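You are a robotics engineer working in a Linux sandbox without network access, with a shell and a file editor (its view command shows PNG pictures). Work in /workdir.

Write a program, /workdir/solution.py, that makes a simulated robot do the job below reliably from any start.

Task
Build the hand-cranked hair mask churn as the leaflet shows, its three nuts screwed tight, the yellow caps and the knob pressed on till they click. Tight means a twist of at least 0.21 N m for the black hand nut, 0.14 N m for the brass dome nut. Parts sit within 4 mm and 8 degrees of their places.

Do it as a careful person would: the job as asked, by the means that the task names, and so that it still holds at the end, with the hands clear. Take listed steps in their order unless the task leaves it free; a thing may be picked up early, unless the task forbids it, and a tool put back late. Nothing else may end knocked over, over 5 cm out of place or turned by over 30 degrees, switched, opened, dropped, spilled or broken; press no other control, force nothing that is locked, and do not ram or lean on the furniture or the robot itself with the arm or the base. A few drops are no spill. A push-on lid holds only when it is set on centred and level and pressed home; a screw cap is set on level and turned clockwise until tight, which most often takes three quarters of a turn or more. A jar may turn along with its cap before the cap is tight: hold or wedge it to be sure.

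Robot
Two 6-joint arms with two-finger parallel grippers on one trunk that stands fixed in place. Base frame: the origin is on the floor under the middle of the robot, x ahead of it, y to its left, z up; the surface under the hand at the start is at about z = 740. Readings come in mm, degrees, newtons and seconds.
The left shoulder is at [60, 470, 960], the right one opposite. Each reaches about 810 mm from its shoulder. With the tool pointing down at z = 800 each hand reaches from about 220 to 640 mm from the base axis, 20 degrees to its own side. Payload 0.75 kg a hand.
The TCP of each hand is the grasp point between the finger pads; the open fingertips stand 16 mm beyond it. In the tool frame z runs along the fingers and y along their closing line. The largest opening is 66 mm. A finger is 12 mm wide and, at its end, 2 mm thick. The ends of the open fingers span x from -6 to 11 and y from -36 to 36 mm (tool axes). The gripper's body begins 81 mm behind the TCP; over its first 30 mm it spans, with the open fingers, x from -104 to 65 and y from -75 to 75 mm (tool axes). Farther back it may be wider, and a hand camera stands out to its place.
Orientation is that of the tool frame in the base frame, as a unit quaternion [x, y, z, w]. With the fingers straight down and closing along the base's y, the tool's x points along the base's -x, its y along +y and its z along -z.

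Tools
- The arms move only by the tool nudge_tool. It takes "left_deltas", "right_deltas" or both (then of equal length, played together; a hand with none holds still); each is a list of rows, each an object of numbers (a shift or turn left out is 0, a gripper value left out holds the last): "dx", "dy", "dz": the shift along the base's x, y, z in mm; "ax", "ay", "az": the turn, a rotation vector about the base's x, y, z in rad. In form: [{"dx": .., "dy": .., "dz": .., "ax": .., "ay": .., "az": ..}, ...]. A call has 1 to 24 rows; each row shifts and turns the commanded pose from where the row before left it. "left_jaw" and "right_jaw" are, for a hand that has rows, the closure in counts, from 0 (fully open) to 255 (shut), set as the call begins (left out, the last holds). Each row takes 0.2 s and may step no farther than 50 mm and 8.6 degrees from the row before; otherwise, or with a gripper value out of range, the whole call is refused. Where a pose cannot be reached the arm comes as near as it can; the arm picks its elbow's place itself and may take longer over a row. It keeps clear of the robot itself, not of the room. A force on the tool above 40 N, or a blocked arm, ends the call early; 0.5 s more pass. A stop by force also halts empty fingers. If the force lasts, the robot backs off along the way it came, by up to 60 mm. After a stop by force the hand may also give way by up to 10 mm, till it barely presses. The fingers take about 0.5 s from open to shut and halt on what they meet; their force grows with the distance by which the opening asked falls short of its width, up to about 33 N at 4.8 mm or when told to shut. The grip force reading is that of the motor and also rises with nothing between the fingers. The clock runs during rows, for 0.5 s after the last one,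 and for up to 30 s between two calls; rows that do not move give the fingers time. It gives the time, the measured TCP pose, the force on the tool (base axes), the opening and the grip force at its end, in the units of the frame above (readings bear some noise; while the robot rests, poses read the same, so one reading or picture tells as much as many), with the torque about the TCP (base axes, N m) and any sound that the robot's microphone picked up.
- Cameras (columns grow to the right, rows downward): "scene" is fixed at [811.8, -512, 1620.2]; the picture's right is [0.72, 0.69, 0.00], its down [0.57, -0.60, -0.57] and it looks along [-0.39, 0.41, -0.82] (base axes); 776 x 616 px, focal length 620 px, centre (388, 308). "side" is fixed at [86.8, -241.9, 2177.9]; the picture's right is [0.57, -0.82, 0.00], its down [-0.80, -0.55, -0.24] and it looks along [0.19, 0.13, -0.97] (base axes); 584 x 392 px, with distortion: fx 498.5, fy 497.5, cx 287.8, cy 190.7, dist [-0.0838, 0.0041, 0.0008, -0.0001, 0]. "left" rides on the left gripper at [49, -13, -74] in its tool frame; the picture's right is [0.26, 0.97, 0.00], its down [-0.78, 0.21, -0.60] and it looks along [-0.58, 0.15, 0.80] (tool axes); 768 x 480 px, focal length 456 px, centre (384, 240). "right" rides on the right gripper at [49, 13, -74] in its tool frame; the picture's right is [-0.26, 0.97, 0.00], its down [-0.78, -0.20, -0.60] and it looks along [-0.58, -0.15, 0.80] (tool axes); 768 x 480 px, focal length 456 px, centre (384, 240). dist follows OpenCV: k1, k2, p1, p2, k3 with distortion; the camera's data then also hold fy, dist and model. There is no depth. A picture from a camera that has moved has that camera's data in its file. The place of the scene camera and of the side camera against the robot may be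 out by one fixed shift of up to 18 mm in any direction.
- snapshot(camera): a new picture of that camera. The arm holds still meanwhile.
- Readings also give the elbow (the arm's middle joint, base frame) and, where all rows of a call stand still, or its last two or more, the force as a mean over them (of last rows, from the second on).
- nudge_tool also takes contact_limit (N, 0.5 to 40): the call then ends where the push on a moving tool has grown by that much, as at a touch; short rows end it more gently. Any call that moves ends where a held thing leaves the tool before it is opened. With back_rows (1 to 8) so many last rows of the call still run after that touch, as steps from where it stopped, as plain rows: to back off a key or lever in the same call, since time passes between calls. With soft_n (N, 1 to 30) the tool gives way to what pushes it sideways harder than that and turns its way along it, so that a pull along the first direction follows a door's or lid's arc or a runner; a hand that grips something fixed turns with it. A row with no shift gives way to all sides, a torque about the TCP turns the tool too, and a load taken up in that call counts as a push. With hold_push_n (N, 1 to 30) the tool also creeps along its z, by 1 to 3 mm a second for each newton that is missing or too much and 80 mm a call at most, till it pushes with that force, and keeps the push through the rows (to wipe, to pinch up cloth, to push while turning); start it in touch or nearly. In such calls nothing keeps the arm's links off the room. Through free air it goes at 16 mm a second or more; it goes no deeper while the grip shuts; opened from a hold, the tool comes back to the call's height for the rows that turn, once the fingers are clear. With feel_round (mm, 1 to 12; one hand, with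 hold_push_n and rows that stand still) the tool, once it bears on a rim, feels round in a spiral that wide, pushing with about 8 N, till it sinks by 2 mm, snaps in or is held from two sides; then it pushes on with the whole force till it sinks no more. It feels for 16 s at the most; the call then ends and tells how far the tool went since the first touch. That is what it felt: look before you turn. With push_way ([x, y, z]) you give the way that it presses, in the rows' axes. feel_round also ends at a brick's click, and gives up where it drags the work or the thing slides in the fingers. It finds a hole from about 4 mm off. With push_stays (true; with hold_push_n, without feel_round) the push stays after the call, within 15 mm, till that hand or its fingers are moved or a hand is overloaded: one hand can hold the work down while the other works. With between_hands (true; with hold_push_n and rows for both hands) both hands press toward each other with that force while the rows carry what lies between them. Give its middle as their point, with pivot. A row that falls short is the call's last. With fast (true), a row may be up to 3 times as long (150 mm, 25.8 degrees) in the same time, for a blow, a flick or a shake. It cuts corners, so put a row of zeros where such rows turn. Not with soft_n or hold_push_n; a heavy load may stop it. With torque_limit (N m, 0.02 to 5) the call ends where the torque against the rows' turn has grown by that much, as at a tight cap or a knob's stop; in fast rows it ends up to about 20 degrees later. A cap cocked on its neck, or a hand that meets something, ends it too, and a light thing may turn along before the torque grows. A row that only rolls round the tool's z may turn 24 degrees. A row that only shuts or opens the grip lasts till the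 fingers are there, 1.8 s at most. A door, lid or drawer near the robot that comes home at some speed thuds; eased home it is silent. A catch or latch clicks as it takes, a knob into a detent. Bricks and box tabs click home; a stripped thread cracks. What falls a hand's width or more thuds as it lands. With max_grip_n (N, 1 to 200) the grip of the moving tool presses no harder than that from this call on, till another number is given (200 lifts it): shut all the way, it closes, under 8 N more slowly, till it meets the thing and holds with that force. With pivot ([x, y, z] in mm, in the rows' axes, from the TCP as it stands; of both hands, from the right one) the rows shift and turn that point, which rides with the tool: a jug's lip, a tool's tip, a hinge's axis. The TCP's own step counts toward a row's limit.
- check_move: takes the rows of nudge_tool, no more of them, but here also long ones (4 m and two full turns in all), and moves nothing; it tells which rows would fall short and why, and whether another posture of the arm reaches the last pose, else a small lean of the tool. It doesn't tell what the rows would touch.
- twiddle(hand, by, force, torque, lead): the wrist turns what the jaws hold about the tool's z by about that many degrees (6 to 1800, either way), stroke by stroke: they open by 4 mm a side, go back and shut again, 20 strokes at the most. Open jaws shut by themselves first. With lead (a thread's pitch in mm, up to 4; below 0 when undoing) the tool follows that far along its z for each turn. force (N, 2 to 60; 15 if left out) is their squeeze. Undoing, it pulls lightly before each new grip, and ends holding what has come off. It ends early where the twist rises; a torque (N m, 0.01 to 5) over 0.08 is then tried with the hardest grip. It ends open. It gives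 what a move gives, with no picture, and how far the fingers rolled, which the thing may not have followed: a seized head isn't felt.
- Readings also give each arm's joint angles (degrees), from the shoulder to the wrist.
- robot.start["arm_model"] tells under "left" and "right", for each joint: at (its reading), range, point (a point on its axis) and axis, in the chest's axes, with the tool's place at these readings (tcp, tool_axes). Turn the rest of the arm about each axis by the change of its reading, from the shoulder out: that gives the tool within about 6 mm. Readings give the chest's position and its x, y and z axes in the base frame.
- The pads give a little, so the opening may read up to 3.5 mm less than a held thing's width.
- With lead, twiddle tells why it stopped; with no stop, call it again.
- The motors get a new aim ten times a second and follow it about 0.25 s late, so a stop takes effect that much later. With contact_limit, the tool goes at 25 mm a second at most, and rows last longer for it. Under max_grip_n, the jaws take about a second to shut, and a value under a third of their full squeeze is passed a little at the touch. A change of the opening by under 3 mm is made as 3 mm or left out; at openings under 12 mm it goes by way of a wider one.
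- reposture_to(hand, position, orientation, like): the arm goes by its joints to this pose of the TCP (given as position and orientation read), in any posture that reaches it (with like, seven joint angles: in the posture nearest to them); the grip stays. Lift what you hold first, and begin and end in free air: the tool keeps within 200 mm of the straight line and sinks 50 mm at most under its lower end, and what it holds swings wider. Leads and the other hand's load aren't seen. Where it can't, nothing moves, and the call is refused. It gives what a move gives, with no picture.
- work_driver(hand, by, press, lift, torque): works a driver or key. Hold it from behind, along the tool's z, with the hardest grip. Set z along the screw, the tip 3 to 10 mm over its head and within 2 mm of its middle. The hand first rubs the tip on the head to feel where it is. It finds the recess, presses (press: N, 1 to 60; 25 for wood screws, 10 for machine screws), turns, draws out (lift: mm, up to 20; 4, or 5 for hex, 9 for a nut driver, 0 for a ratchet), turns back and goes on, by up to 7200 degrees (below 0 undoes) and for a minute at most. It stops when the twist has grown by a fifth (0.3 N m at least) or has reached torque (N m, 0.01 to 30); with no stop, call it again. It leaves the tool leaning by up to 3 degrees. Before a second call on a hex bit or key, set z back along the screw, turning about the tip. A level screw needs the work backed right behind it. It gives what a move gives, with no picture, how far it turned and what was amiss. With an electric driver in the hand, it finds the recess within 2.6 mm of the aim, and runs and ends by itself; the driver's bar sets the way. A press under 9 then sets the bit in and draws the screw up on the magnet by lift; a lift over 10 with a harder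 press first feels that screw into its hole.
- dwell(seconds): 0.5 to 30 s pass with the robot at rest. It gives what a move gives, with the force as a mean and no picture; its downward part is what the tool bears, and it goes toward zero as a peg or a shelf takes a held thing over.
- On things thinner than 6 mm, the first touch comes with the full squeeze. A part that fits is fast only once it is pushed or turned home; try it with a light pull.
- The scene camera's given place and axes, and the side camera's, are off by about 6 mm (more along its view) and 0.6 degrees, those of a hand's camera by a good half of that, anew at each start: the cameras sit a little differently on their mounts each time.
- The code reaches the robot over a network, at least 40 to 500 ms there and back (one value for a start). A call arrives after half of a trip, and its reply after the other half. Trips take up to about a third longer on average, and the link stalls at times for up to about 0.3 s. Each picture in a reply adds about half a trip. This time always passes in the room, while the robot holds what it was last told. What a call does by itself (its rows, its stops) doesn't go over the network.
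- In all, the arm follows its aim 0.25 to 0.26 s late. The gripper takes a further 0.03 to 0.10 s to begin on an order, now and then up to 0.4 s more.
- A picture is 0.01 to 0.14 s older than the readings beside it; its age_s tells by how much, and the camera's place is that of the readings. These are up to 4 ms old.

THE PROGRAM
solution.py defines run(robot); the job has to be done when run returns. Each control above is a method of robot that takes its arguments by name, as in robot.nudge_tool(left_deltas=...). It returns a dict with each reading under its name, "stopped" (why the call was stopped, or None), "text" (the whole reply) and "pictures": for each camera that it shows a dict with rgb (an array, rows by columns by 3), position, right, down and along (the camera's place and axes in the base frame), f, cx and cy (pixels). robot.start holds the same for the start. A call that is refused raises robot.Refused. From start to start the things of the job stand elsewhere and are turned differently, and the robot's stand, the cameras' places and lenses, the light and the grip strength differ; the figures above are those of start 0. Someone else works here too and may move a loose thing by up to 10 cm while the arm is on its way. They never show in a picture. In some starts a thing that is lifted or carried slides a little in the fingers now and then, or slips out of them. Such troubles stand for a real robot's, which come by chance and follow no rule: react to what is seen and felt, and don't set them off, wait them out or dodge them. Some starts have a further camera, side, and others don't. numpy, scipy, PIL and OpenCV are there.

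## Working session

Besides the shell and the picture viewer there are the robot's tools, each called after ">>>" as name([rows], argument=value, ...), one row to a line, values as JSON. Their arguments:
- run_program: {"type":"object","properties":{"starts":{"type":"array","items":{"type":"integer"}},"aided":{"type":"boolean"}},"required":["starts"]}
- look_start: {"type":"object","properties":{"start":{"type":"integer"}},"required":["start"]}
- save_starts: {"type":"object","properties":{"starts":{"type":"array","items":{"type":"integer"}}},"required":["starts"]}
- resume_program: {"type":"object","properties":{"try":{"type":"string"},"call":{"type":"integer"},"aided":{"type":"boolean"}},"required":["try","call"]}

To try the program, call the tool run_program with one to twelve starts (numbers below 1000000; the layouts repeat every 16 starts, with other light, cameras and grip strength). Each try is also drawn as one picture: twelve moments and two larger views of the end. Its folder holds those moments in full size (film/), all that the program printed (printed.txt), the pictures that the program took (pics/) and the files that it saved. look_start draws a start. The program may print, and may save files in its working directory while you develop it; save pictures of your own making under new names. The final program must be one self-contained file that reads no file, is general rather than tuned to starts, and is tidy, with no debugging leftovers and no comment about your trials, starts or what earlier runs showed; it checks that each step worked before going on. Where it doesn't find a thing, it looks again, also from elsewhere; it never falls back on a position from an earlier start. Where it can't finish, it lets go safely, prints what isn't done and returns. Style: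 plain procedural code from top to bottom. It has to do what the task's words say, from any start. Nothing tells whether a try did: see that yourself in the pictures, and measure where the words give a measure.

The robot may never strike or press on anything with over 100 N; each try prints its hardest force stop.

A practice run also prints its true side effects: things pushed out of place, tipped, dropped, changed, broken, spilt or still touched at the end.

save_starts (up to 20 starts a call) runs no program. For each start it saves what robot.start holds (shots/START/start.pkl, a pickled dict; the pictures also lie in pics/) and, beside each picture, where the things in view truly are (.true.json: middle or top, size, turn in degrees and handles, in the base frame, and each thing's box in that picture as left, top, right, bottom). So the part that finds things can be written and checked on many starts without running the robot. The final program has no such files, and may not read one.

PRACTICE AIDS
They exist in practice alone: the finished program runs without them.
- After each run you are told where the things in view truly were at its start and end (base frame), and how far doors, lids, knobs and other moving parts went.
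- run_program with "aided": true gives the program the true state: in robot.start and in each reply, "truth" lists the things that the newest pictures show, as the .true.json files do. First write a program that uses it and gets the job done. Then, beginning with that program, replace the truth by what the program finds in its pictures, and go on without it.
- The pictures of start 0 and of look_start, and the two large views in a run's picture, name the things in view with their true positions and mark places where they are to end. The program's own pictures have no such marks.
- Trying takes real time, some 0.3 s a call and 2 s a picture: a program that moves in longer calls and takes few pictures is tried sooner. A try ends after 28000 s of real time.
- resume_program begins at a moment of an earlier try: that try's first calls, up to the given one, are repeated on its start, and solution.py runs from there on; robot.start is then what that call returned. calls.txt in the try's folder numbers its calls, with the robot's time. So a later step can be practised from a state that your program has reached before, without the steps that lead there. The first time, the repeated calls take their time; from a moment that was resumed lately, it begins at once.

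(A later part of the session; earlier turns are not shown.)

```bash
cd /workdir; ls; ls src dev; wc -l src/*.py; cat build.py
```

```text
build.py
dev
pics
runs
shots
solution.py
src
start0
dev:
__pycache__
b.sh
cal1.py
cal2.py
camu.py
churn.py
d_base.py
d_bridge.py
d_nut.py
d_nut2.py
d_small.py
dims.py
ed.py
ex.py
fing.py
hook.py
hook1.py
hook2.py
kin.py
l.sh
lib.py
models.py
old_trim.txt
plot.py
r.sh
s.sh
sheet.py
shs.py
src_031
src_033
src_034
t_cal.py
t_col.py
t_dry.py
t_find.py
t_flip.py
t_k.py
t_map.py
t_mat.py
t_meas.py
t_plan.py
t_plan2.py
t_reg.py
t_rep.py
t_sag.py
t_servo.py
t_tmp.py
v.py
vis.py
x10.py
x11.py
x12.py
x13.py
x14.py
x15.py
x16.py
x17.py
x20.py
x21.py
x22.py
x23.py
x24.py
x25.py
x26.py
x27.py
xlib.py
xput.py

src:
s1_geometry.py
s2_shapes.py
s3_pictures.py
s4_arms.py
s5_survey.py
s6_finding.py
s7_planning.py
s8_handling.py
s9_building.py
sa_steps.py
sb_main.py
   96 src/s1_geometry.py
  117 src/s2_shapes.py
  195 src/s3_pictures.py
  259 src/s4_arms.py
   46 src/s5_survey.py
  272 src/s6_finding.py
  259 src/s7_planning.py
  311 src/s8_handling.py
  102 src/s9_building.py
  304 src/sa_steps.py
   39 src/sb_main.py
 2000 total
# usage: build.py [experiment file]  -> solution.py ; always writes dev/churn.py (library only)
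import sys,glob
src='\n\n'.join(open(f).read() for f in sorted(glob.glob('/workdir/src/s*.py')))
open('/workdir/dev/churn.py','w').write(src)
if len(sys.argv)>1:
    extra=''.join('\n\n'+open(f).read() for f in sys.argv[1:] if f!='final')
    open('/workdir/solution.py','w').write(src+extra)
```

```bash
cd /workdir; cat src/s1*.py src/s2*.py src/s3*.py
```

```text
"""Builds the hand-cranked hair mask churn with two arms and their hand cameras.

Lengths are in mm, angles in radians unless a name says degrees. A pose is a 4x4 matrix. A part's frame has its origin in the
middle of its underside and z up; the frame of the base, whose x runs towards the ring, is also that of the whole churn.
"""
import cv2
import numpy as np
from scipy.spatial.transform import Rotation

DEG = np.pi / 180
UP = np.array([0., 0., 1.])
link = None


class Trouble(Exception):
    """A step did not work out."""


# ---------------------------------------------------------------- geometry

def rot(a, i, j):
    """The turn by one angle or many that takes axis i towards axis j."""
    R = np.zeros(np.shape(a) + (3, 3)) + np.eye(3)
    R[..., i, i] = R[..., j, j] = np.cos(a)
    R[..., j, i], R[..., i, j] = np.sin(a), -np.sin(a)
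    return R


def rot_y(a):
    return rot(a, 2, 0)


def rot_z(a):
    return rot(a, 0, 1)


def turn(vector):
    return cv2.Rodrigues(np.array(vector, float))[0]


def turn_vector(R):
    return Rotation.from_matrix(R).as_rotvec()


def pose(R, p):
    T = np.zeros(np.broadcast_shapes(np.shape(R)[:-2], np.shape(p)[:-1]) + (4, 4))
    T[..., :3, :3], T[..., :3, 3], T[..., 3, 3] = R, p, 1
    return T


def at(x, y, z, yaw=0.):
    return pose(rot_z(yaw), [x, y, z])


def inverse(T):
    return np.linalg.inv(T)


def apply(T, points):
    """One pose applied to points, or many poses to the same points."""
    shift = T[..., None, :3, 3] if np.ndim(points) == 2 else T[..., :3, 3]
    return np.asarray(points, float) @ np.swapaxes(T[..., :3, :3], -1, -2) + shift


def shifted(T, shift):
    return pose(T[..., :3, :3], T[..., :3, 3] + shift)


def twist(x, about):
    """The motion that shifts by x[:3] and turns by x[3:] about a point."""
    R = turn(x[3:])
    return pose(R, about + x[:3] - R @ about)


def untwist(motion, about):
    return np.r_[apply(motion, about) - about, turn_vector(motion[:3, :3])]


def norm(v):
    return np.linalg.norm(v, axis=-1)


def unit(v):
    return v / np.maximum(norm(v), 1e-9)[..., None]


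def wrap(a, period=2 * np.pi):
    return (a + period / 2) % period - period / 2


def heading(T):
    return np.arctan2(T[1, 0] - T[0, 1], T[0, 0] + T[1, 1])


def lean(T):
    return np.arccos(np.clip(T[..., 2, 2], -1, 1))
# ---------------------------------------------------------------- shapes

def circle(r, x=0., y=0.):
    a = np.linspace(0, 2 * np.pi, int(np.clip(6 * r, 24, 120)), endpoint=False)
    n = np.c_[np.cos(a), np.sin(a)]
    return dict(p=n * r + [x, y], n=n, centre=np.array([x, y]), r=r)


def polygon(corners, step=1.):
    corners = np.array(corners, float)
    p, n = [], []
    for a, b in zip(corners, np.roll(corners, -1, 0)):
        k = max(1, round(norm(b - a) / step))
        p.append(a + (np.arange(k)[:, None] + .5) / k * (b - a))
        n.append(np.tile(unit(b - a)[::-1] * [1, -1], (k, 1)))
    return dict(p=np.vstack(p), n=np.vstack(n), corners=corners)


def box(length, width, x=0., y=0., step=1., yaw=0.):
    corners = np.array([[-1, -1], [1, -1], [1, 1], [-1, 1]]) * [length / 2, width / 2]
    return polygon(corners @ rot_z(-yaw)[:2, :2] + [x, y], step)


def lobed(r, depth, lobes):
    a = np.arange(6 * lobes) * np.pi / 3 / lobes
    return polygon(np.c_[np.cos(a), np.sin(a)] * (r + depth * np.cos(lobes * a))[:, None], 3)


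def toothed(teeth, flank):
    """The outline of a gear with a tooth on its x axis; flank lists radius and half width from root to tip."""
    tooth = np.vstack([np.array(flank) * [1, -1], flank[::-1]])
    return polygon(np.vstack([tooth @ rot_z(-2 * np.pi * k / teeth)[:2, :2] for k in range(teeth)]), 2)


def arc_ended(r, width):
    a = np.linspace(-1, 1, 5) * np.arcsin(width / 2 / r)
    arc = r * np.c_[np.cos(a), np.sin(a)]
    return polygon(np.vstack([arc, -arc]), 1.5)


def solid(outline, z0, z1, holes=(), top=0., foot=0., steel=False):
    """An upright prism; top and foot round its edges off (None: that edge is not looked for)."""
    s = dict(outline=outline, z0=z0, z1=z1, holes=holes, top=top, foot=foot, steel=steel)
    if any('corners' in o for o in (outline, *holes)):
        low = outline['p'].min(0) - 3
        size = outline['p'].max(0) + 3 - low
        scale = min(6., 900 / size.max())
        mask = np.zeros((size * scale).astype(int)[::-1] + 1, np.uint8)
        for o in (outline, *holes):
            cv2.fillPoly(mask, [np.int32((o.get('corners', o['p']) - low) * scale * 16)], int(o is outline), shift=4)
        s.update(mask=cv2.erode(mask, np.ones((5, 5))), low=low, scale=scale)
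    return s


def pin(r, z0, z1, x=0., chamfer=1.5):
    return [solid(circle(r, x), z0, z1 - chamfer, steel=True),
            solid(circle(r - chamfer, x), z1 - chamfer, z1, foot=None, steel=True)]


def wire_loops(reach, z0, z1, r):
    ends = [((6, z0), (reach - 3, z0)), ((reach, z0 + 3), (reach, z1 - 3)), ((6, z1), (reach - 3, z1))]
    return [dict(rod=[rot_z(k * np.pi / 2) @ [x, 0, z] for x, z in pair], r=r, steel=True) for k in range(4) for pair in ends]


def kind(name, colour, solids, **facts):
    """A kind of part. It looks the same after a turn by period degrees (0: after any) and can rest at the tilts in rests."""
    skin = []
    for s in solids:
        if 'rod' in s:
            skin.append(np.linspace(*s['rod'], 6) * [1.1, 1.1, 1])
        else:
            rim = s['outline']['p'][::max(1, round(3 / np.median(norm(np.diff(s['outline']['p'], axis=0)))))]
            skin += [np.c_[rim, np.full(len(rim), z)] for z in np.linspace(s['z0'], s['z1'], int((s['z1'] - s['z0']) / 8) + 2)]
    skin = np.vstack(skin)
    middle = (skin.min(0) + skin.max(0)) / 2
    return dict(dict(count=1, period=0, rests=(0,), name=name, colour=colour, solids=solids, skin=skin, middle=middle, height=skin[:, 2].max(),
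                     size=norm(skin - middle).max()), **facts)


def moved(part, motion):
    return dict(part, T=motion @ part['T'])


def middle(part):
    return apply(part['T'], part['middle'])


KINDS = {k['name']: k for k in (
    kind('mat', 'mat', [solid(box(800, 320, step=5), -8, 0, top=2.5, foot=None)], period=180),
    kind('base', 'green', [solid(box(250, 130, step=3), 0, 18, top=5.3, foot=6.5), solid(circle(59.4, 25), 18, 22.8, [circle(54.7, 25)]),
                  *pin(4, 18, 120, 105), *pin(4, 18, 120, -105)], period=360),
    kind('pot', 'cream', [solid(circle(54), 0, 3.6, top=None, foot=2.4), solid(circle(51), 3.5, 3.7, foot=None),
                          solid(circle(54), 3.6, 66.6, [circle(51)], top=None, foot=None), solid(circle(54), 66.6, 69, [circle(51)]),
                          solid(circle(53.3), 69, 70, [circle(51.5)], foot=None)]),
    kind('bar', 'blue', [solid(arc_ended(49.5, 24), 0, 11), *pin(3, 11, 40, 20), *pin(3, 11, 40, -20)], period=180),
    kind('paddle', 'steel', [solid(circle(5.9), 0, 82), solid(box(7.8, 7.8), 82, 95), *pin(3.5, 95, 103, chamfer=1),
                    *wire_loops(16.5, 6, 44.6, 1.8)], count=2, period=90, rests=(0, 90)),
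    kind('sleeve', 'black', [solid(circle(10), 0, 82, [circle(4.4)])], count=2, rests=(0, 90)),
    kind('bridge', 'green', [solid(box(240, 50, step=2), 0, 8, [circle(4.4, 105), circle(4.4, -105), circle(9.5, 5), circle(9.5, 45)]),
                    *pin(4, 8, 71, -45)], period=360),
    kind('nut', 'black', [solid(circle(7.7), 0, 4, [circle(4.3)]), solid(lobed(14.5, .5, 8), 4, 15.9, [circle(4.3)], top=1.7, foot=1.25),
                 solid(circle(13.07), 15.9, 16, [circle(4.3)], foot=None)], count=2, period=45, rests=(0, 180)),
    kind('collar', 'steel', [solid(circle(12), 0, 8, [circle(4.4)])]),
    kind('bush', 'brass', [solid(circle(8.9), 0, 6.5, [circle(6.4)]), solid(circle(14), 6.5, 14.5, [circle(6.4)])], count=2,
         rests=(0, 54, 90, 180)),
    kind('gear', 'white', [solid(toothed(10, [(14.8, 2.46), (19.7, 2.7), (23.5, .83)]), 0, 12, [box(8.6, 8.6)])], count=2,
         period=180, teeth=10),
    kind('cap', 'yellow', [solid(circle(9), 0, 11, [circle(3.5)], top=None), solid(circle(9), 8, 14, top=2.2, foot=None)],
         count=2, rests=(0, 90, 180)),
    kind('big gear', 'red', [solid(toothed(15, [(24.85, 2.5), (29.8, 2.65), (33.5, .83)]), 0, 12), solid(circle(12), 12, 34),
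                      solid(box(15.5, 15.5), 34, 44, [circle(4.4)])], period=360, teeth=15),
    kind('crank', 'steel', [solid(circle(15.9), 0, 10, [box(16.6, 16.6)]), solid(box(41, 17.5, 33.5), 0, 9.1, top=1),
                   *pin(4, 9.1, 26, 45)], period=360),
    kind('knob', 'brown', [solid(circle(11), 0, 28, [circle(5)], top=None), solid(circle(11), 24, 32, top=3, foot=None)],
         rests=(0, 90, 180)),
    kind('dome nut', 'brass', [solid(circle(11.8), 0, 14, [circle(4.3)], top=None), solid(circle(11.8), 10, 17, top=2.7, foot=None)],
         rests=(0, 90, 180)))}
# ---------------------------------------------------------------- fitting shapes to pictures

def hidden(solids, P, eye):
    """Which of the points P the solids hide from the eye (all in their frame)."""
    D = eye - P
    D[np.abs(D) < 1e-9] = 1e-9
    out = np.zeros(len(P), bool)
    for s in solids:
        if 'rod' in s:
            continue
        ta = (s['z0'] + .15 + .7 * (s['foot'] or 0) - P[:, 2]) / D[:, 2]
        tb = (s['z1'] - .15 - .7 * (s['top'] or 0) - P[:, 2]) / D[:, 2]
        ta, tb = np.maximum(np.minimum(ta, tb), 0), np.minimum(np.maximum(ta, tb), 1)
        i = np.flatnonzero((tb > ta) & ~out)
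        if not len(i):
            continue
        A, B = P[i, :2] + ta[i, None] * D[i, :2], P[i, :2] + tb[i, None] * D[i, :2]
        if 'mask' in s:
            Q = A[:, None] + np.linspace(0, 1, 11)[:, None] * (B - A)[:, None]
            Q = np.clip((Q - s['low']) * s['scale'] + .5, 0, np.array(s['mask'].shape[::-1]) - 1).astype(int)
            out[i] = s['mask'][Q[..., 1], Q[..., 0]].any(1)
        else:
            A, B = A - s['outline']['centre'], B - s['outline']['centre']
            E = B - A
            t = np.clip(-(A * E).sum(1) / ((E * E).sum(1) + 1e-9), 0, 1)
            hit = norm(A + t[:, None] * E) < s['outline']['r'] - .15 - .3 * (s['top'] or 0)
            for hole in s['holes']:
                hit &= np.maximum(norm(A), norm(B)) > hole['r'] + .15
            out[i] = hit
    return out


def line_edge(a, b, outward):
    k = int(np.clip(norm(b - a) / 1.2, 1, 36))
    return np.c_[a + (np.arange(k)[:, None] + .5) / k * (b - a), np.tile(np.r_[unit(b - a), outward, 1], (k, 1))]


def rim_edge(outline, z, up, rounding, eye, side=1):
    """Edge points round the top (up = 1) or the underside (up = -1) of an outline, or of a hole (side = -1)."""
    p, n = outline['p'], outline['n'] * side
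    rise = (eye[2] - z) * up
    a = np.arctan2(((p - eye[:2]) * n).sum(1) * np.sign(rise), abs(rise))
    zero = np.zeros(len(p))
    rows = np.c_[p - n * rounding * (1 - np.cos(a))[:, None], z - up * rounding * (1 - np.sin(a)),
                 -n[:, 1], n[:, 0], zero, n * np.cos(a)[:, None], up * np.sin(a), a > 0]
    return rows[a > 0] if rounding else rows


def edges(solids, eye):
    """The edges seen from the eye, in rows: point, tangent, direction out of the material, is it a contour, solid's number."""
    found = []
    for number, s in enumerate(solids):
        rows = []
        if 'rod' in s:
            a, b = s['rod']
            side = unit(np.cross(b - a, eye - a)) * s['r']
            rows = [line_edge(a + d, b + d, d) for d in (side, -side)]
        else:
            o = s['outline']
            for z, up, rounding in ((s['z1'], 1, s['top']), (s['z0'], -1, s['foot'])):
                if rounding is not None:
                    rows.append(rim_edge(o, z, up, rounding, eye))
                    rows += [rim_edge(hole, z, up, 0, eye, -1) for hole in s['holes']]
            low, high = s['z0'] + (s['foot'] or 0), s['z1'] - (s['top'] or 0)
            if high - low > 2.5 and 'r' in o and norm(eye[:2] - o['centre']) > o['r']:
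                d = eye[:2] - o['centre']
                for a in np.arctan2(d[1], d[0]) + np.array([-1, 1]) * np.arccos(o['r'] / norm(d)):
                    n = np.array([np.cos(a), np.sin(a), 0])
                    p = np.r_[o['centre'], 0] + o['r'] * n
                    rows.append(line_edge(p + low * UP, p + high * UP, n))
            elif high - low > 2.5 and len(o.get('corners', ())) == 4 and not s['top']:
                rows += [line_edge(np.r_[c, low], np.r_[c, high], np.r_[c, 0]) for c in o['corners']]
        rows = np.vstack(rows or [np.zeros((0, 10))])
        found.append(np.c_[rows, np.full(len(rows), number)])
    found = np.vstack(found)
    return found[~hidden(solids, found[:, :3], eye)]


def project(view, points):
    Y = (points - view['T'][:3, 3]) @ view['T'][:3, :3]
    return Y[..., :2] / np.maximum(Y[..., 2:], 1) * view['f'] + view['centre']


def ray(view, pixel):
    d = (np.asarray(pixel) - view['centre']) / view['f']
    return np.concatenate([d, np.ones_like(d[..., :1])], -1) @ view['T'][:3, :3].T


def on_level(view, pixel, z):
    d, eye = ray(view, pixel), view['T'][:3, 3]
    return eye + d * (z - eye[2]) / np.minimum(d[..., 2:], -1e-3)


def in_picture(view, uv):
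    height, width = view['free'].shape
    ok = (uv[:, 0] > 4) & (uv[:, 0] < width - 5) & (uv[:, 1] > 4) & (uv[:, 1] < height - 5)
    ok[ok] = view['free'][uv[ok, 1].astype(int), uv[ok, 0].astype(int)]
    return ok


def outline(view, part, others=()):
    """The edge points of a part that show in a view, with their pixels and outward normals in the picture."""
    eye, T = view['T'][:3, 3], part['T']
    E = edges(part['solids'], apply(inverse(T), eye))
    W = apply(T, E[:, :3])
    uv = project(view, W)
    ok = in_picture(view, uv) & ((W - eye) @ view['T'][:3, 2] > 20)
    sight = unit(W - eye)
    for other in others:
        near = ok & (norm(np.cross(sight, middle(other) - eye)) < other['size'])
        if near.any() and other['T'] is not T:
            back = inverse(other['T'])
            ok[near] = ~hidden(other['solids'], apply(back, W[near]), apply(back, eye))
    E, W, uv = E[ok], W[ok], uv[ok]
    n = unit(project(view, W + .1 * E[:, 3:6] @ T[:3, :3].T) - uv)[:, ::-1] * [1, -1]
    n[((project(view, W + .1 * E[:, 6:9] @ T[:3, :3].T) - uv) * n).sum(1) < 0] *= -1
    return dict(points=W, uv=uv, n=n, contour=E[:, 9] > 0, solid=E[:, 10].astype(int))


def profiles(image, uv, n, span):
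    """The colours along each normal, from -span to span pixels."""
    Q = uv[:, None] + np.arange(-span, span + 1.)[:, None] * n[:, None]
    total = 0
    for side in (-1.5, 0, 1.5):
        R = (Q + side * (n[:, ::-1] * [1, -1])[:, None]).astype(np.float32)
        total = total + cv2.remap(image, R[..., 0], R[..., 1], cv2.INTER_LINEAR, borderMode=cv2.BORDER_REPLICATE)
    return total / 3


def seek(view, line, reach):
    """For each edge point, the offset along its normal to the likeliest edge in the picture, and that edge's strength."""
    span = int(2 * reach) + 3
    colours = profiles(view['image'], line['uv'], line['n'], span)
    step = (colours[:, 2:] - colours[:, :-2]) / (2 * colours.mean(1, keepdims=True) + 16)
    grey = step.mean(2, keepdims=True)
    g = np.sqrt(grey[..., 0] ** 2 + 5 * ((step - grey) ** 2).sum(2))
    offsets = np.arange(2 - span, span - 1)
    middle = g[:, 1:-1]
    peak = (middle >= g[:, 2:]) & (middle > g[:, :-2])
    k = np.argmax(peak * middle ** 2 / (middle ** 2 + .06 ** 2) * np.exp(-.5 * (offsets / reach) ** 2), 1)
    i = np.arange(len(k))
    a, b, c = g[i, k], g[i, k + 1], g[i, k + 2]
    return offsets[k] + np.clip((a - c) / np.minimum(2 * (a - 2 * b + c), -1e-6), -.5, .5), peak[i, k] * b * b / (b * b + .03 ** 2)


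def edge_maps(view):
    """How clearly the picture has an edge at each pixel, for eight directions of its normal."""
    if 'maps' not in view:
        mix = np.float32([[1 / 3, 1 / 3, 1 / 3], [1.6, -1.6, 0], [.9, .9, -1.8]])
        image = cv2.transform(np.log(view['image'] + 8), mix)
        gx, gy = (cv2.Sobel(image, cv2.CV_32F, dx, 1 - dx, scale=1 / 8) for dx in (1, 0))
        xx, xy, yy = (gx * gx).sum(2), (gx * gy).sum(2), (gy * gy).sum(2)
        maps = [np.maximum(np.cos(a) * (xx - yy) + 2 * np.sin(a) * xy, 0) / (xx + yy + .03 ** 2) for a in np.arange(8) * np.pi / 4]
        view['maps'] = np.float16([cv2.GaussianBlur(np.float32(m), (0, 0), 1.2) * view['free'] for m in maps])
    return view['maps']


def sensitivity(view, line, about):
    """How far each edge point moves along its normal for a twist about a point."""
    R, n = view['T'][:3, :3], line['n']
    Y = (line['points'] - view['T'][:3, 3]) @ R
    pull = (np.c_[n, -(n * Y[:, :2]).sum(1) / Y[:, 2]] * view['f'] / Y[:, 2:]) @ R.T
    return np.c_[pull, np.cross(line['points'] - about, pull)]


def fit(views, parts, about, spread, others=(), start=np.eye(4), reaches=(4, 3, 2, 1.5, 1.2)):
    """Moves a rigid group of parts onto the edges in the views.

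    spread holds the uncertainty of the parts' poses as a twist about a point. Gives the motion, the share of the edge points
    that lie on an edge, their number, and the information on the twist.
    """
    prior = np.diag(np.asarray(spread, float) ** -2) if np.ndim(spread) == 1 else spread
    motion, share, count, information = start, 0., 0, np.zeros((6, 6))
    for reach in reaches:
        group = [moved(part, motion) for part in parts]
        centre = apply(motion, about)
        rows = []
        for view in views:
            for part in group:
                line = outline(view, part, [*group, *others])
                if len(line['uv']):
                    rows.append(np.c_[sensitivity(view, line, centre), np.transpose(seek(view, line, reach)), line['contour']])
        if not rows:
            return motion, 0., 0, information
        rows = np.vstack(rows)
        A, offset, strength, contour = rows[:, :6], rows[:, 6], rows[:, 7], rows[:, 8]
        so_far, x = untwist(motion, about), np.zeros(6)
        for _ in range(5):
            weight = strength * (1 + contour) / (1 + ((offset - A @ x) / (.5 * reach)) ** 2) ** 2 / (2 * reach ** 2)
            information = A.T @ (A * weight[:, None])
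            x = np.linalg.solve(information + prior, A.T @ (weight * offset) - prior @ so_far)
        motion = twist(x, centre) @ motion
        share = np.average(strength * np.exp(-.5 * (offset - A @ x) ** 2), weights=1 + contour)
        count = len(rows)
    return motion, share, count, information
```

```bash
cd /workdir; cat src/s4*.py src/s5*.py
```

```text
# ---------------------------------------------------------------- arms

SIDE = {'left': 1, 'right': -1}
SHOULDER = {hand: np.array([60, 470. * side, 960]) for hand, side in SIDE.items()}
UPPER_ARM, FOREARM, HAND = np.array([59.55, 0, 300]), 300., 199.8
DOWN = np.diag([-1., 1, -1])
RUN_UP = np.array([.3, .9, .5, .4, .4, .3]) * DEG
STIFFNESS = np.array([2, 5.3, 3.5, 1.2, 2.1, 1]) * 1000 / DEG
MOUNT = {hand: pose(rot_z(165.1 * DEG * side) @ rot_y(36.6 * DEG) @ rot_z(-90 * DEG), [48.7, -12.8 * side, -74.4])
         for hand, side in SIDE.items()}
FINGER = np.array([[8.42, 0, 15.37], [8.32, 1.5, 15.77], [-1.33, -.15, 15], [-.79, 1.5, 14],
                   [18.12, 6.5, -38.07], [19.32, 25.3, -38.77], [-19.67, 4.9, -35.83], [-13.19, 19, -40.95]])
KNUCKLE = np.array([[x, y, z] for x, z in ((19, -38), (28.5, -49), (31.5, -60), (-24, -45), (-24, -75), (20, -72)) for y in (5, 34)])
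arms, things, sounds = {}, {}, []


def chain(hand, q):
    """The tool's pose as the robot reckons it from joint angles q, with a point on each joint's axis and the axes."""
    waist = rot_z(q[0])
    upper = waist @ rot_y(q[1])
    fore = upper @ rot_y(q[2])
    rolled = fore @ rot_z(q[3])
    tool = rolled @ rot_y(q[4]) @ rot_z(q[5])
    elbow = SHOULDER[hand] + upper @ UPPER_ARM
    wrist = elbow + fore[:, 2] * FOREARM
    return (pose(tool, wrist + tool[:, 2] * HAND), np.array([SHOULDER[hand], SHOULDER[hand], elbow, wrist, wrist, wrist]),
            np.array([UP, waist[:, 1], waist[:, 1], fore[:, 2], rolled[:, 1], tool[:, 2]]))


def solve_chain(hand, T):
    """The joint angles for one pose or many, with the arm stretched out towards those that lie too far."""
    w = T[..., :3, 3] - T[..., :3, 2] * HAND - SHOULDER[hand]
    upper, crook = norm(UPPER_ARM), np.arctan2(UPPER_ARM[0], UPPER_ARM[2])
    bend = np.arccos(np.clip((norm(w) ** 2 - upper ** 2 - FOREARM ** 2) / (2 * upper * FOREARM), -1, 1))
    waist = np.arctan2(w[..., 1], w[..., 0])
    lift = np.arctan2(norm(w[..., :2]), w[..., 2]) - np.arctan2(FOREARM * np.sin(bend), upper + FOREARM * np.cos(bend)) - crook
    M = rot_y(-lift - bend - crook) @ rot_z(-waist) @ T[..., :3, :3]
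    return np.stack([waist, lift, bend + crook, np.arctan2(M[..., 1, 2], M[..., 0, 2]), lean(M),
                     np.arctan2(M[..., 2, 1], -M[..., 2, 0])], -1)


def set_errors(hand, errors):
    """An arm's error figures are six offsets of its joints' readings and a twist of its shoulder."""
    arms[hand].update(errors=errors, offsets=errors[:6], stand=twist(errors[6:], SHOULDER[hand]))


def tool_at(hand, q):
    """The tool's true pose at joint readings q."""
    return arms[hand]['stand'] @ chain(hand, q + arms[hand]['offsets'])[0]


def joints_for(hand, T):
    """The joint readings at which the tool truly is at T."""
    return solve_chain(hand, inverse(arms[hand]['stand']) @ T) - arms[hand]['offsets']


def note(reply):
    """Takes the readings of a reply in."""
    for hand, side in SIDE.items():
        read = chain(hand, np.delete(reply[hand + '_joint angles'], 2) * DEG * [-side, 1, 1, -side, 1, -side])[0]
        q = solve_chain(hand, shifted(read, (reply[hand + '_position'] - read[:3, 3]) / 2))
        arms[hand].update(q=q, T=tool_at(hand, q), width=reply[hand + '_width'], force=np.array(reply[hand + '_contact_force']))
    sounds.extend(line for line in reply['text'].splitlines() if line.startswith('heard'))
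    return reply


def row(step):
    return dict(zip(('dx', 'dy', 'dz', 'ax', 'ay', 'az'), map(float, step)))


def send(rows, jaw=None, **options):
    """Plays the rows of one hand or both and tells whether they were played to their end; notices when a held part is gone."""
    if jaw is not None:
        options.update({hand + '_jaw': int(np.clip(round(255 * (1 - jaw / 66)), 0, 255)) for hand in rows})
    for first in range(0, max(map(len, rows.values())), 24):
        try:
            reply = note(link.nudge_tool(**{hand + '_deltas': rows[hand][first:first + 24] for hand in rows}, **options))
        except link.Refused:
            return False
        for hand in rows:
            arm = arms[hand]
            if arm['held'] and (arm['width'] < 1 or 'left the tool' in (reply['stopped'] or '')):
                key = arm['held']
                arm.update(held=None, slack=np.zeros(6))
                things[key].update(T=held_pose(hand), lost=True)
                raise Trouble(f'the {key} has slipped out of the {hand} hand')
        if reply['stopped'] or 'out of reach' in reply['text']:
            return False
    return True


def held_pose(hand):
    return arms[hand]['T'] @ arms[hand]['grip']


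def in_place(hand, rows, **options):
    """Plays rows that leave the aims of all joints but the last as they are."""
    arm = arms[hand]
    aim = arm['q'] + arm['slack']
    through = send({hand: rows}, **options)
    arm['slack'] = np.r_[(aim - arm['q'])[:5], 0]
    return through


def set_jaw(hand, width, **options):
    in_place(hand, [row([0])], jaw=width, **options)


def friction(hand, q):
    """How far each joint trails its aim; at the shoulder that grows with the reach."""
    wrist = chain(hand, q)[1][3]
    return np.array([.15, .1 + .0016 * norm((wrist - SHOULDER[hand])[:2]), .42, .18, .25, .1]) * DEG


def aim_for(hand, q):
    """The pose that has to be commanded for the joints to sag to the readings q."""
    T, points, axes = chain(hand, q)
    levers = (np.cross(UP, apply(T, [0, 0, -100]) - points) * axes).sum(1)
    return chain(hand, q - levers * np.array([0, .65, .52, 2, 1.3, 0]) * DEG / 300)[0]


def rows_along(hand, path, pace):
    """The rows that lead an arm through a list of joint readings, each joint's aim ahead by what its friction takes."""
    q, slack = arms[hand]['q'], arms[hand]['slack']
    aim, lead, rows = aim_for(hand, q + slack), np.clip(slack / friction(hand, q), -1, 1), []
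    for goal in path:
        travel = norm(tool_at(hand, goal)[:3, 3] - tool_at(hand, q)[:3, 3])
        count = int(max(travel / pace, np.abs((goal - q) * [1, 1, 1, 1, 1, .7]).sum() / (7.5 * DEG))) + 1
        step = (goal - q) / count
        for _ in range(count):
            q, lead = q + step, np.clip(lead + step / (.08 * DEG), -1, 1)
            T = aim_for(hand, q + friction(hand, q) * lead)
            move = np.r_[T[:3, 3] - aim[:3, 3], turn_vector(T[:3, :3] @ aim[:3, :3].T)]
            pieces = int(max(norm(move[:3]) / 48, norm(move[3:]) / (8.4 * DEG))) + 1
            rows += [row(move / pieces)] * pieces
            aim = T
    return rows, friction(hand, q) * lead


def follow(paths, pace=30., rest=0, touching=False, may_stop=False, **options):
    """Leads one arm or both along paths of joint readings, and keeps track of how far their aims lie from where they are."""
    plans = {hand: rows_along(hand, path, pace) for hand, path in paths.items()}
    length = max(len(rows) for rows, _ in plans.values()) + rest
    through = send({hand: rows + [row([0])] * (length - len(rows)) for hand, (rows, _) in plans.items()}, **options)
    for hand, (_, lead) in plans.items():
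        arms[hand]['slack'] = through * (lead + touching * (paths[hand][-1] - arms[hand]['q']))
    if not through and not may_stop:
        raise Trouble(f'the {" or ".join(paths)} hand was stopped on its way')
    return through


def straight(hand, start, end, step=25.):
    """Joint angles along the straight way between two poses."""
    move = untwist(end @ inverse(start), start[:3, 3])
    count = int(max(norm(move[:3]) / step, norm(move[3:]) / (7 * DEG))) + 1
    return [joints_for(hand, twist(move * k / count, start[:3, 3]) @ start) for k in range(1, count + 1)]


def go(hand, T, **options):
    follow({hand: straight(hand, arms[hand]['T'], T)}, **options)


def nudge(hand, way, **options):
    go(hand, shifted(arms[hand]['T'], way), **options)


def roll(hand, to, pace=23, **options):
    """Turns the last joint alone to a reading, by pace degrees a row; tells whether it got there."""
    arm = arms[hand]
    angle = to - arm['q'][5]
    count = int(abs(angle) / (pace * DEG)) + 1
    step = aim_for(hand, arm['q'] + arm['slack'])[:3, 2] * angle / count
    return in_place(hand, [row([0, 0, 0, *step])] * count, **options)


def line_up(hand, T, way, points, within, run_up):
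    """Brings the tool to T, with each joint's friction taken up in the sense in which it turns to go on along a way.

    It comes again, making up for the mean of its misses, while some points of the tool lie farther than within from their lines.
    """
    arm, q = arms[hand], joints_for(hand, T)
    start = q - run_up * RUN_UP * np.sign(joints_for(hand, shifted(T, 10 * way)) - q)
    for count in range(1, 7):
        path = straight(hand, arm['T'], tool_at(hand, start)) + list(np.linspace(start, q, 4 * run_up + 1)) + [q]
        follow({hand: path}, pace=16)
        miss = apply(T, points) - apply(arm['T'], points)
        if norm(np.cross(miss, way)).max() < within and np.abs(miss @ way).max() < 3:
            break
        arm['slack'] = arm['slack'] + (1 - 1 / count) * (q - arm['q'])


def bear(hand, T, force):
    """Aims the tool at T, and beyond by as much as its joints give under a straight downward push with that force."""
    q = joints_for(hand, T)
    read, points, axes = chain(hand, q)
    torques = (np.cross(apply(read, [0, 0, 12]) - points, -force * UP) * axes).sum(1)
    follow({hand: [q + torques / STIFFNESS]}, pace=5, rest=3, touching=True, may_stop=True)


def finger_corners(corners, width):
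    return [(corners + [0, width / 2, 0]) * [1, side, 1] for side in (-1, 1)]


def look(hand):
    return make_view(hand, link.snapshot(camera=hand)['pictures'][hand])


def make_view(hand, picture):
    arm = arms[hand]
    view = dict(image=cv2.GaussianBlur(np.float32(picture['rgb']), (0, 0), .8), f=picture['f'], hand=hand, q=arm['q'],
                centre=np.array([picture['cx'] - .5, picture['cy'] - .5]), tool=arm['T'], T=arm['T'] @ arm['mount'])
    mask_fingers(view, arm['width'])
    return view


def mask_fingers(view, width):
    """Marks the pixels of a view that the fingers leave free."""
    covered = np.zeros(view['image'].shape[:2], np.uint8)
    for corners in finger_corners(FINGER, width) + finger_corners(KNUCKLE, width):
        cv2.fillConvexPoly(covered, cv2.convexHull(np.int32(project(view, apply(view['tool'], corners)))), 1)
    view['free'] = cv2.dilate(covered, np.ones((9, 9))) == 0


def measure_mount(hand, views):
    """Finds where the camera sits on the hand from the outlines of the open fingers."""
    image = np.max([view['image'] for view in views], 0)
    view = dict(image=image, f=views[0]['f'], centre=views[0]['centre'], T=MOUNT[hand], free=np.ones(image.shape[:2], bool))
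    spread, t = np.array([2.5, 2.5, 2.5, .005, .005, .005]), np.linspace(.03, .97, 24)[:, None]
    for reach in (14, 10, 7, 5, 3, 2, 1.5, 1.5):
        parts = []
        for corners in finger_corners(FINGER, 66):
            uv = project(view, corners)
            hull = cv2.convexHull(np.float32(uv), returnPoints=False)[:, 0]
            for a, b in zip(hull, np.roll(hull, -1)):
                if min(a, b) < 4:
                    points = (corners[a] + t * (corners[b] - corners[a]))[::1 if norm(uv[b] - uv[a]) > 20 else 8]
                    parts.append(np.c_[points, np.tile(unit(uv[b] - uv[a])[::-1] * [1, -1], (len(points), 1))])
        parts = np.vstack(parts)
        parts = parts[in_picture(view, project(view, parts[:, :3])) & (parts[:, 2] > -22)]
        line = dict(points=parts[:, :3], uv=project(view, parts[:, :3]), n=parts[:, 3:])
        span = int(2 * reach) + 2
        grey = profiles(image, line['uv'], line['n'], span).mean(2)
        rise = np.maximum(grey[:, 2:] - grey[:, :-2], 0) ** 3 / (grey[:, :-2] + 8) + 1e-9
        offset = rise @ np.arange(1 - span, span) / rise.sum(1)
        eye = view['T'][:3, 3]
        A, so_far, x = -sensitivity(view, line, eye), untwist(view['T'] @ inverse(MOUNT[hand]), MOUNT[hand][:3, 3]), np.zeros(6)
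        for _ in range(5):
            weight = 1 / (1 + ((offset - A @ x) / (.5 * reach)) ** 2)
            x = np.linalg.solve(A.T @ (A * weight[:, None]) + np.diag(spread ** -2), A.T @ (weight * offset) - so_far / spread ** 2)
        view['T'] = twist(x, eye) @ view['T']
    arms[hand]['mount'] = view['T']
    return np.median(np.abs(offset - A @ x))


def start_arms():
    for hand in SIDE:
        arms[hand] = dict(mount=MOUNT[hand], slack=np.zeros(6), cast=np.zeros(2), held=None)
        set_errors(hand, np.zeros(12))
    note(link.start)
# ---------------------------------------------------------------- calibrating the arms

TABLE, MAT = 740., 748.
FLAT = np.array([30, 30, .05, .0005, .0005, .1])
ERROR_SPREAD = np.r_[np.array([.7, .5, .5, 2.2, 1.5, 2.5]) * DEG, 4, 2.5, 1.7, .005, .006, .003]
VIEW_SPREAD = np.array([.4, .4, .4, .001, .001, .001])


def aim_view(view, residue=np.zeros(6)):
    """Sets a view's pose from its joint readings and the arm's present error figures."""
    view['tool'] = tool_at(view['hand'], view['q'])
    T = view['tool'] @ arms[view['hand']]['mount']
    view['T'] = twist(residue, T[:3, 3]) @ T


def calibrate(views, parts, reaches):
    """Adjusts the arms' error figures and the places of flat-standing parts till the outlines lie on the edges in all views."""
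    first_view = 24 + 6 * len(parts)
    spread = np.concatenate([ERROR_SPREAD] * 2 + [FLAT] * len(parts) + [VIEW_SPREAD] * len(views))
    x = np.r_[arms['left']['errors'], arms['right']['errors'], np.zeros(len(spread) - 24)]
    for reach in reaches:
        H, g = np.diag(spread ** -2), -x / spread ** 2
        for j, view in enumerate(views):
            hand, eye = view['hand'], view['T'][:3, 3]
            _, points, axes = chain(hand, view['q'] + arms[hand]['offsets'])
            points, axes = np.vstack([points, [SHOULDER[hand]] * 3]), np.vstack([axes, np.eye(3)])
            carry = np.insert(np.c_[np.cross(axes, eye - points), axes], [6] * 3, np.eye(3, 6), 0).T
            for i, part in enumerate(parts):
                line = outline(view, part, parts)
                if len(line['uv']) > 10:
                    offset, strength = seek(view, line, reach)
                    by_camera = -sensitivity(view, line, eye)
                    A = np.c_[by_camera @ carry, sensitivity(view, line, part['T'][:3, 3]), by_camera]
                    weight = strength * (1 + line['contour']) / (1 + (offset / reach) ** 2) ** 2 / (2 * reach ** 2)
                    k = np.r_[np.arange(12) + 12 * (hand == 'right'), np.arange(6) + 24 + 6 * i, np.arange(6) + first_view + 6 * j]
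                    H[np.ix_(k, k)] += A.T @ (A * weight[:, None])
                    g[k] += A.T @ (weight * offset)
        step = np.linalg.solve(H, g)
        x += step
        set_errors('left', x[:12].copy())
        set_errors('right', x[12:24].copy())
        for part, change in zip(parts, step[24:].reshape(-1, 6)):
            part['T'] = twist(change, part['T'][:3, 3]) @ part['T']
        for view, residue in zip(views, x[first_view:].reshape(-1, 6)):
            aim_view(view, residue)
            view['residue'] = residue
```

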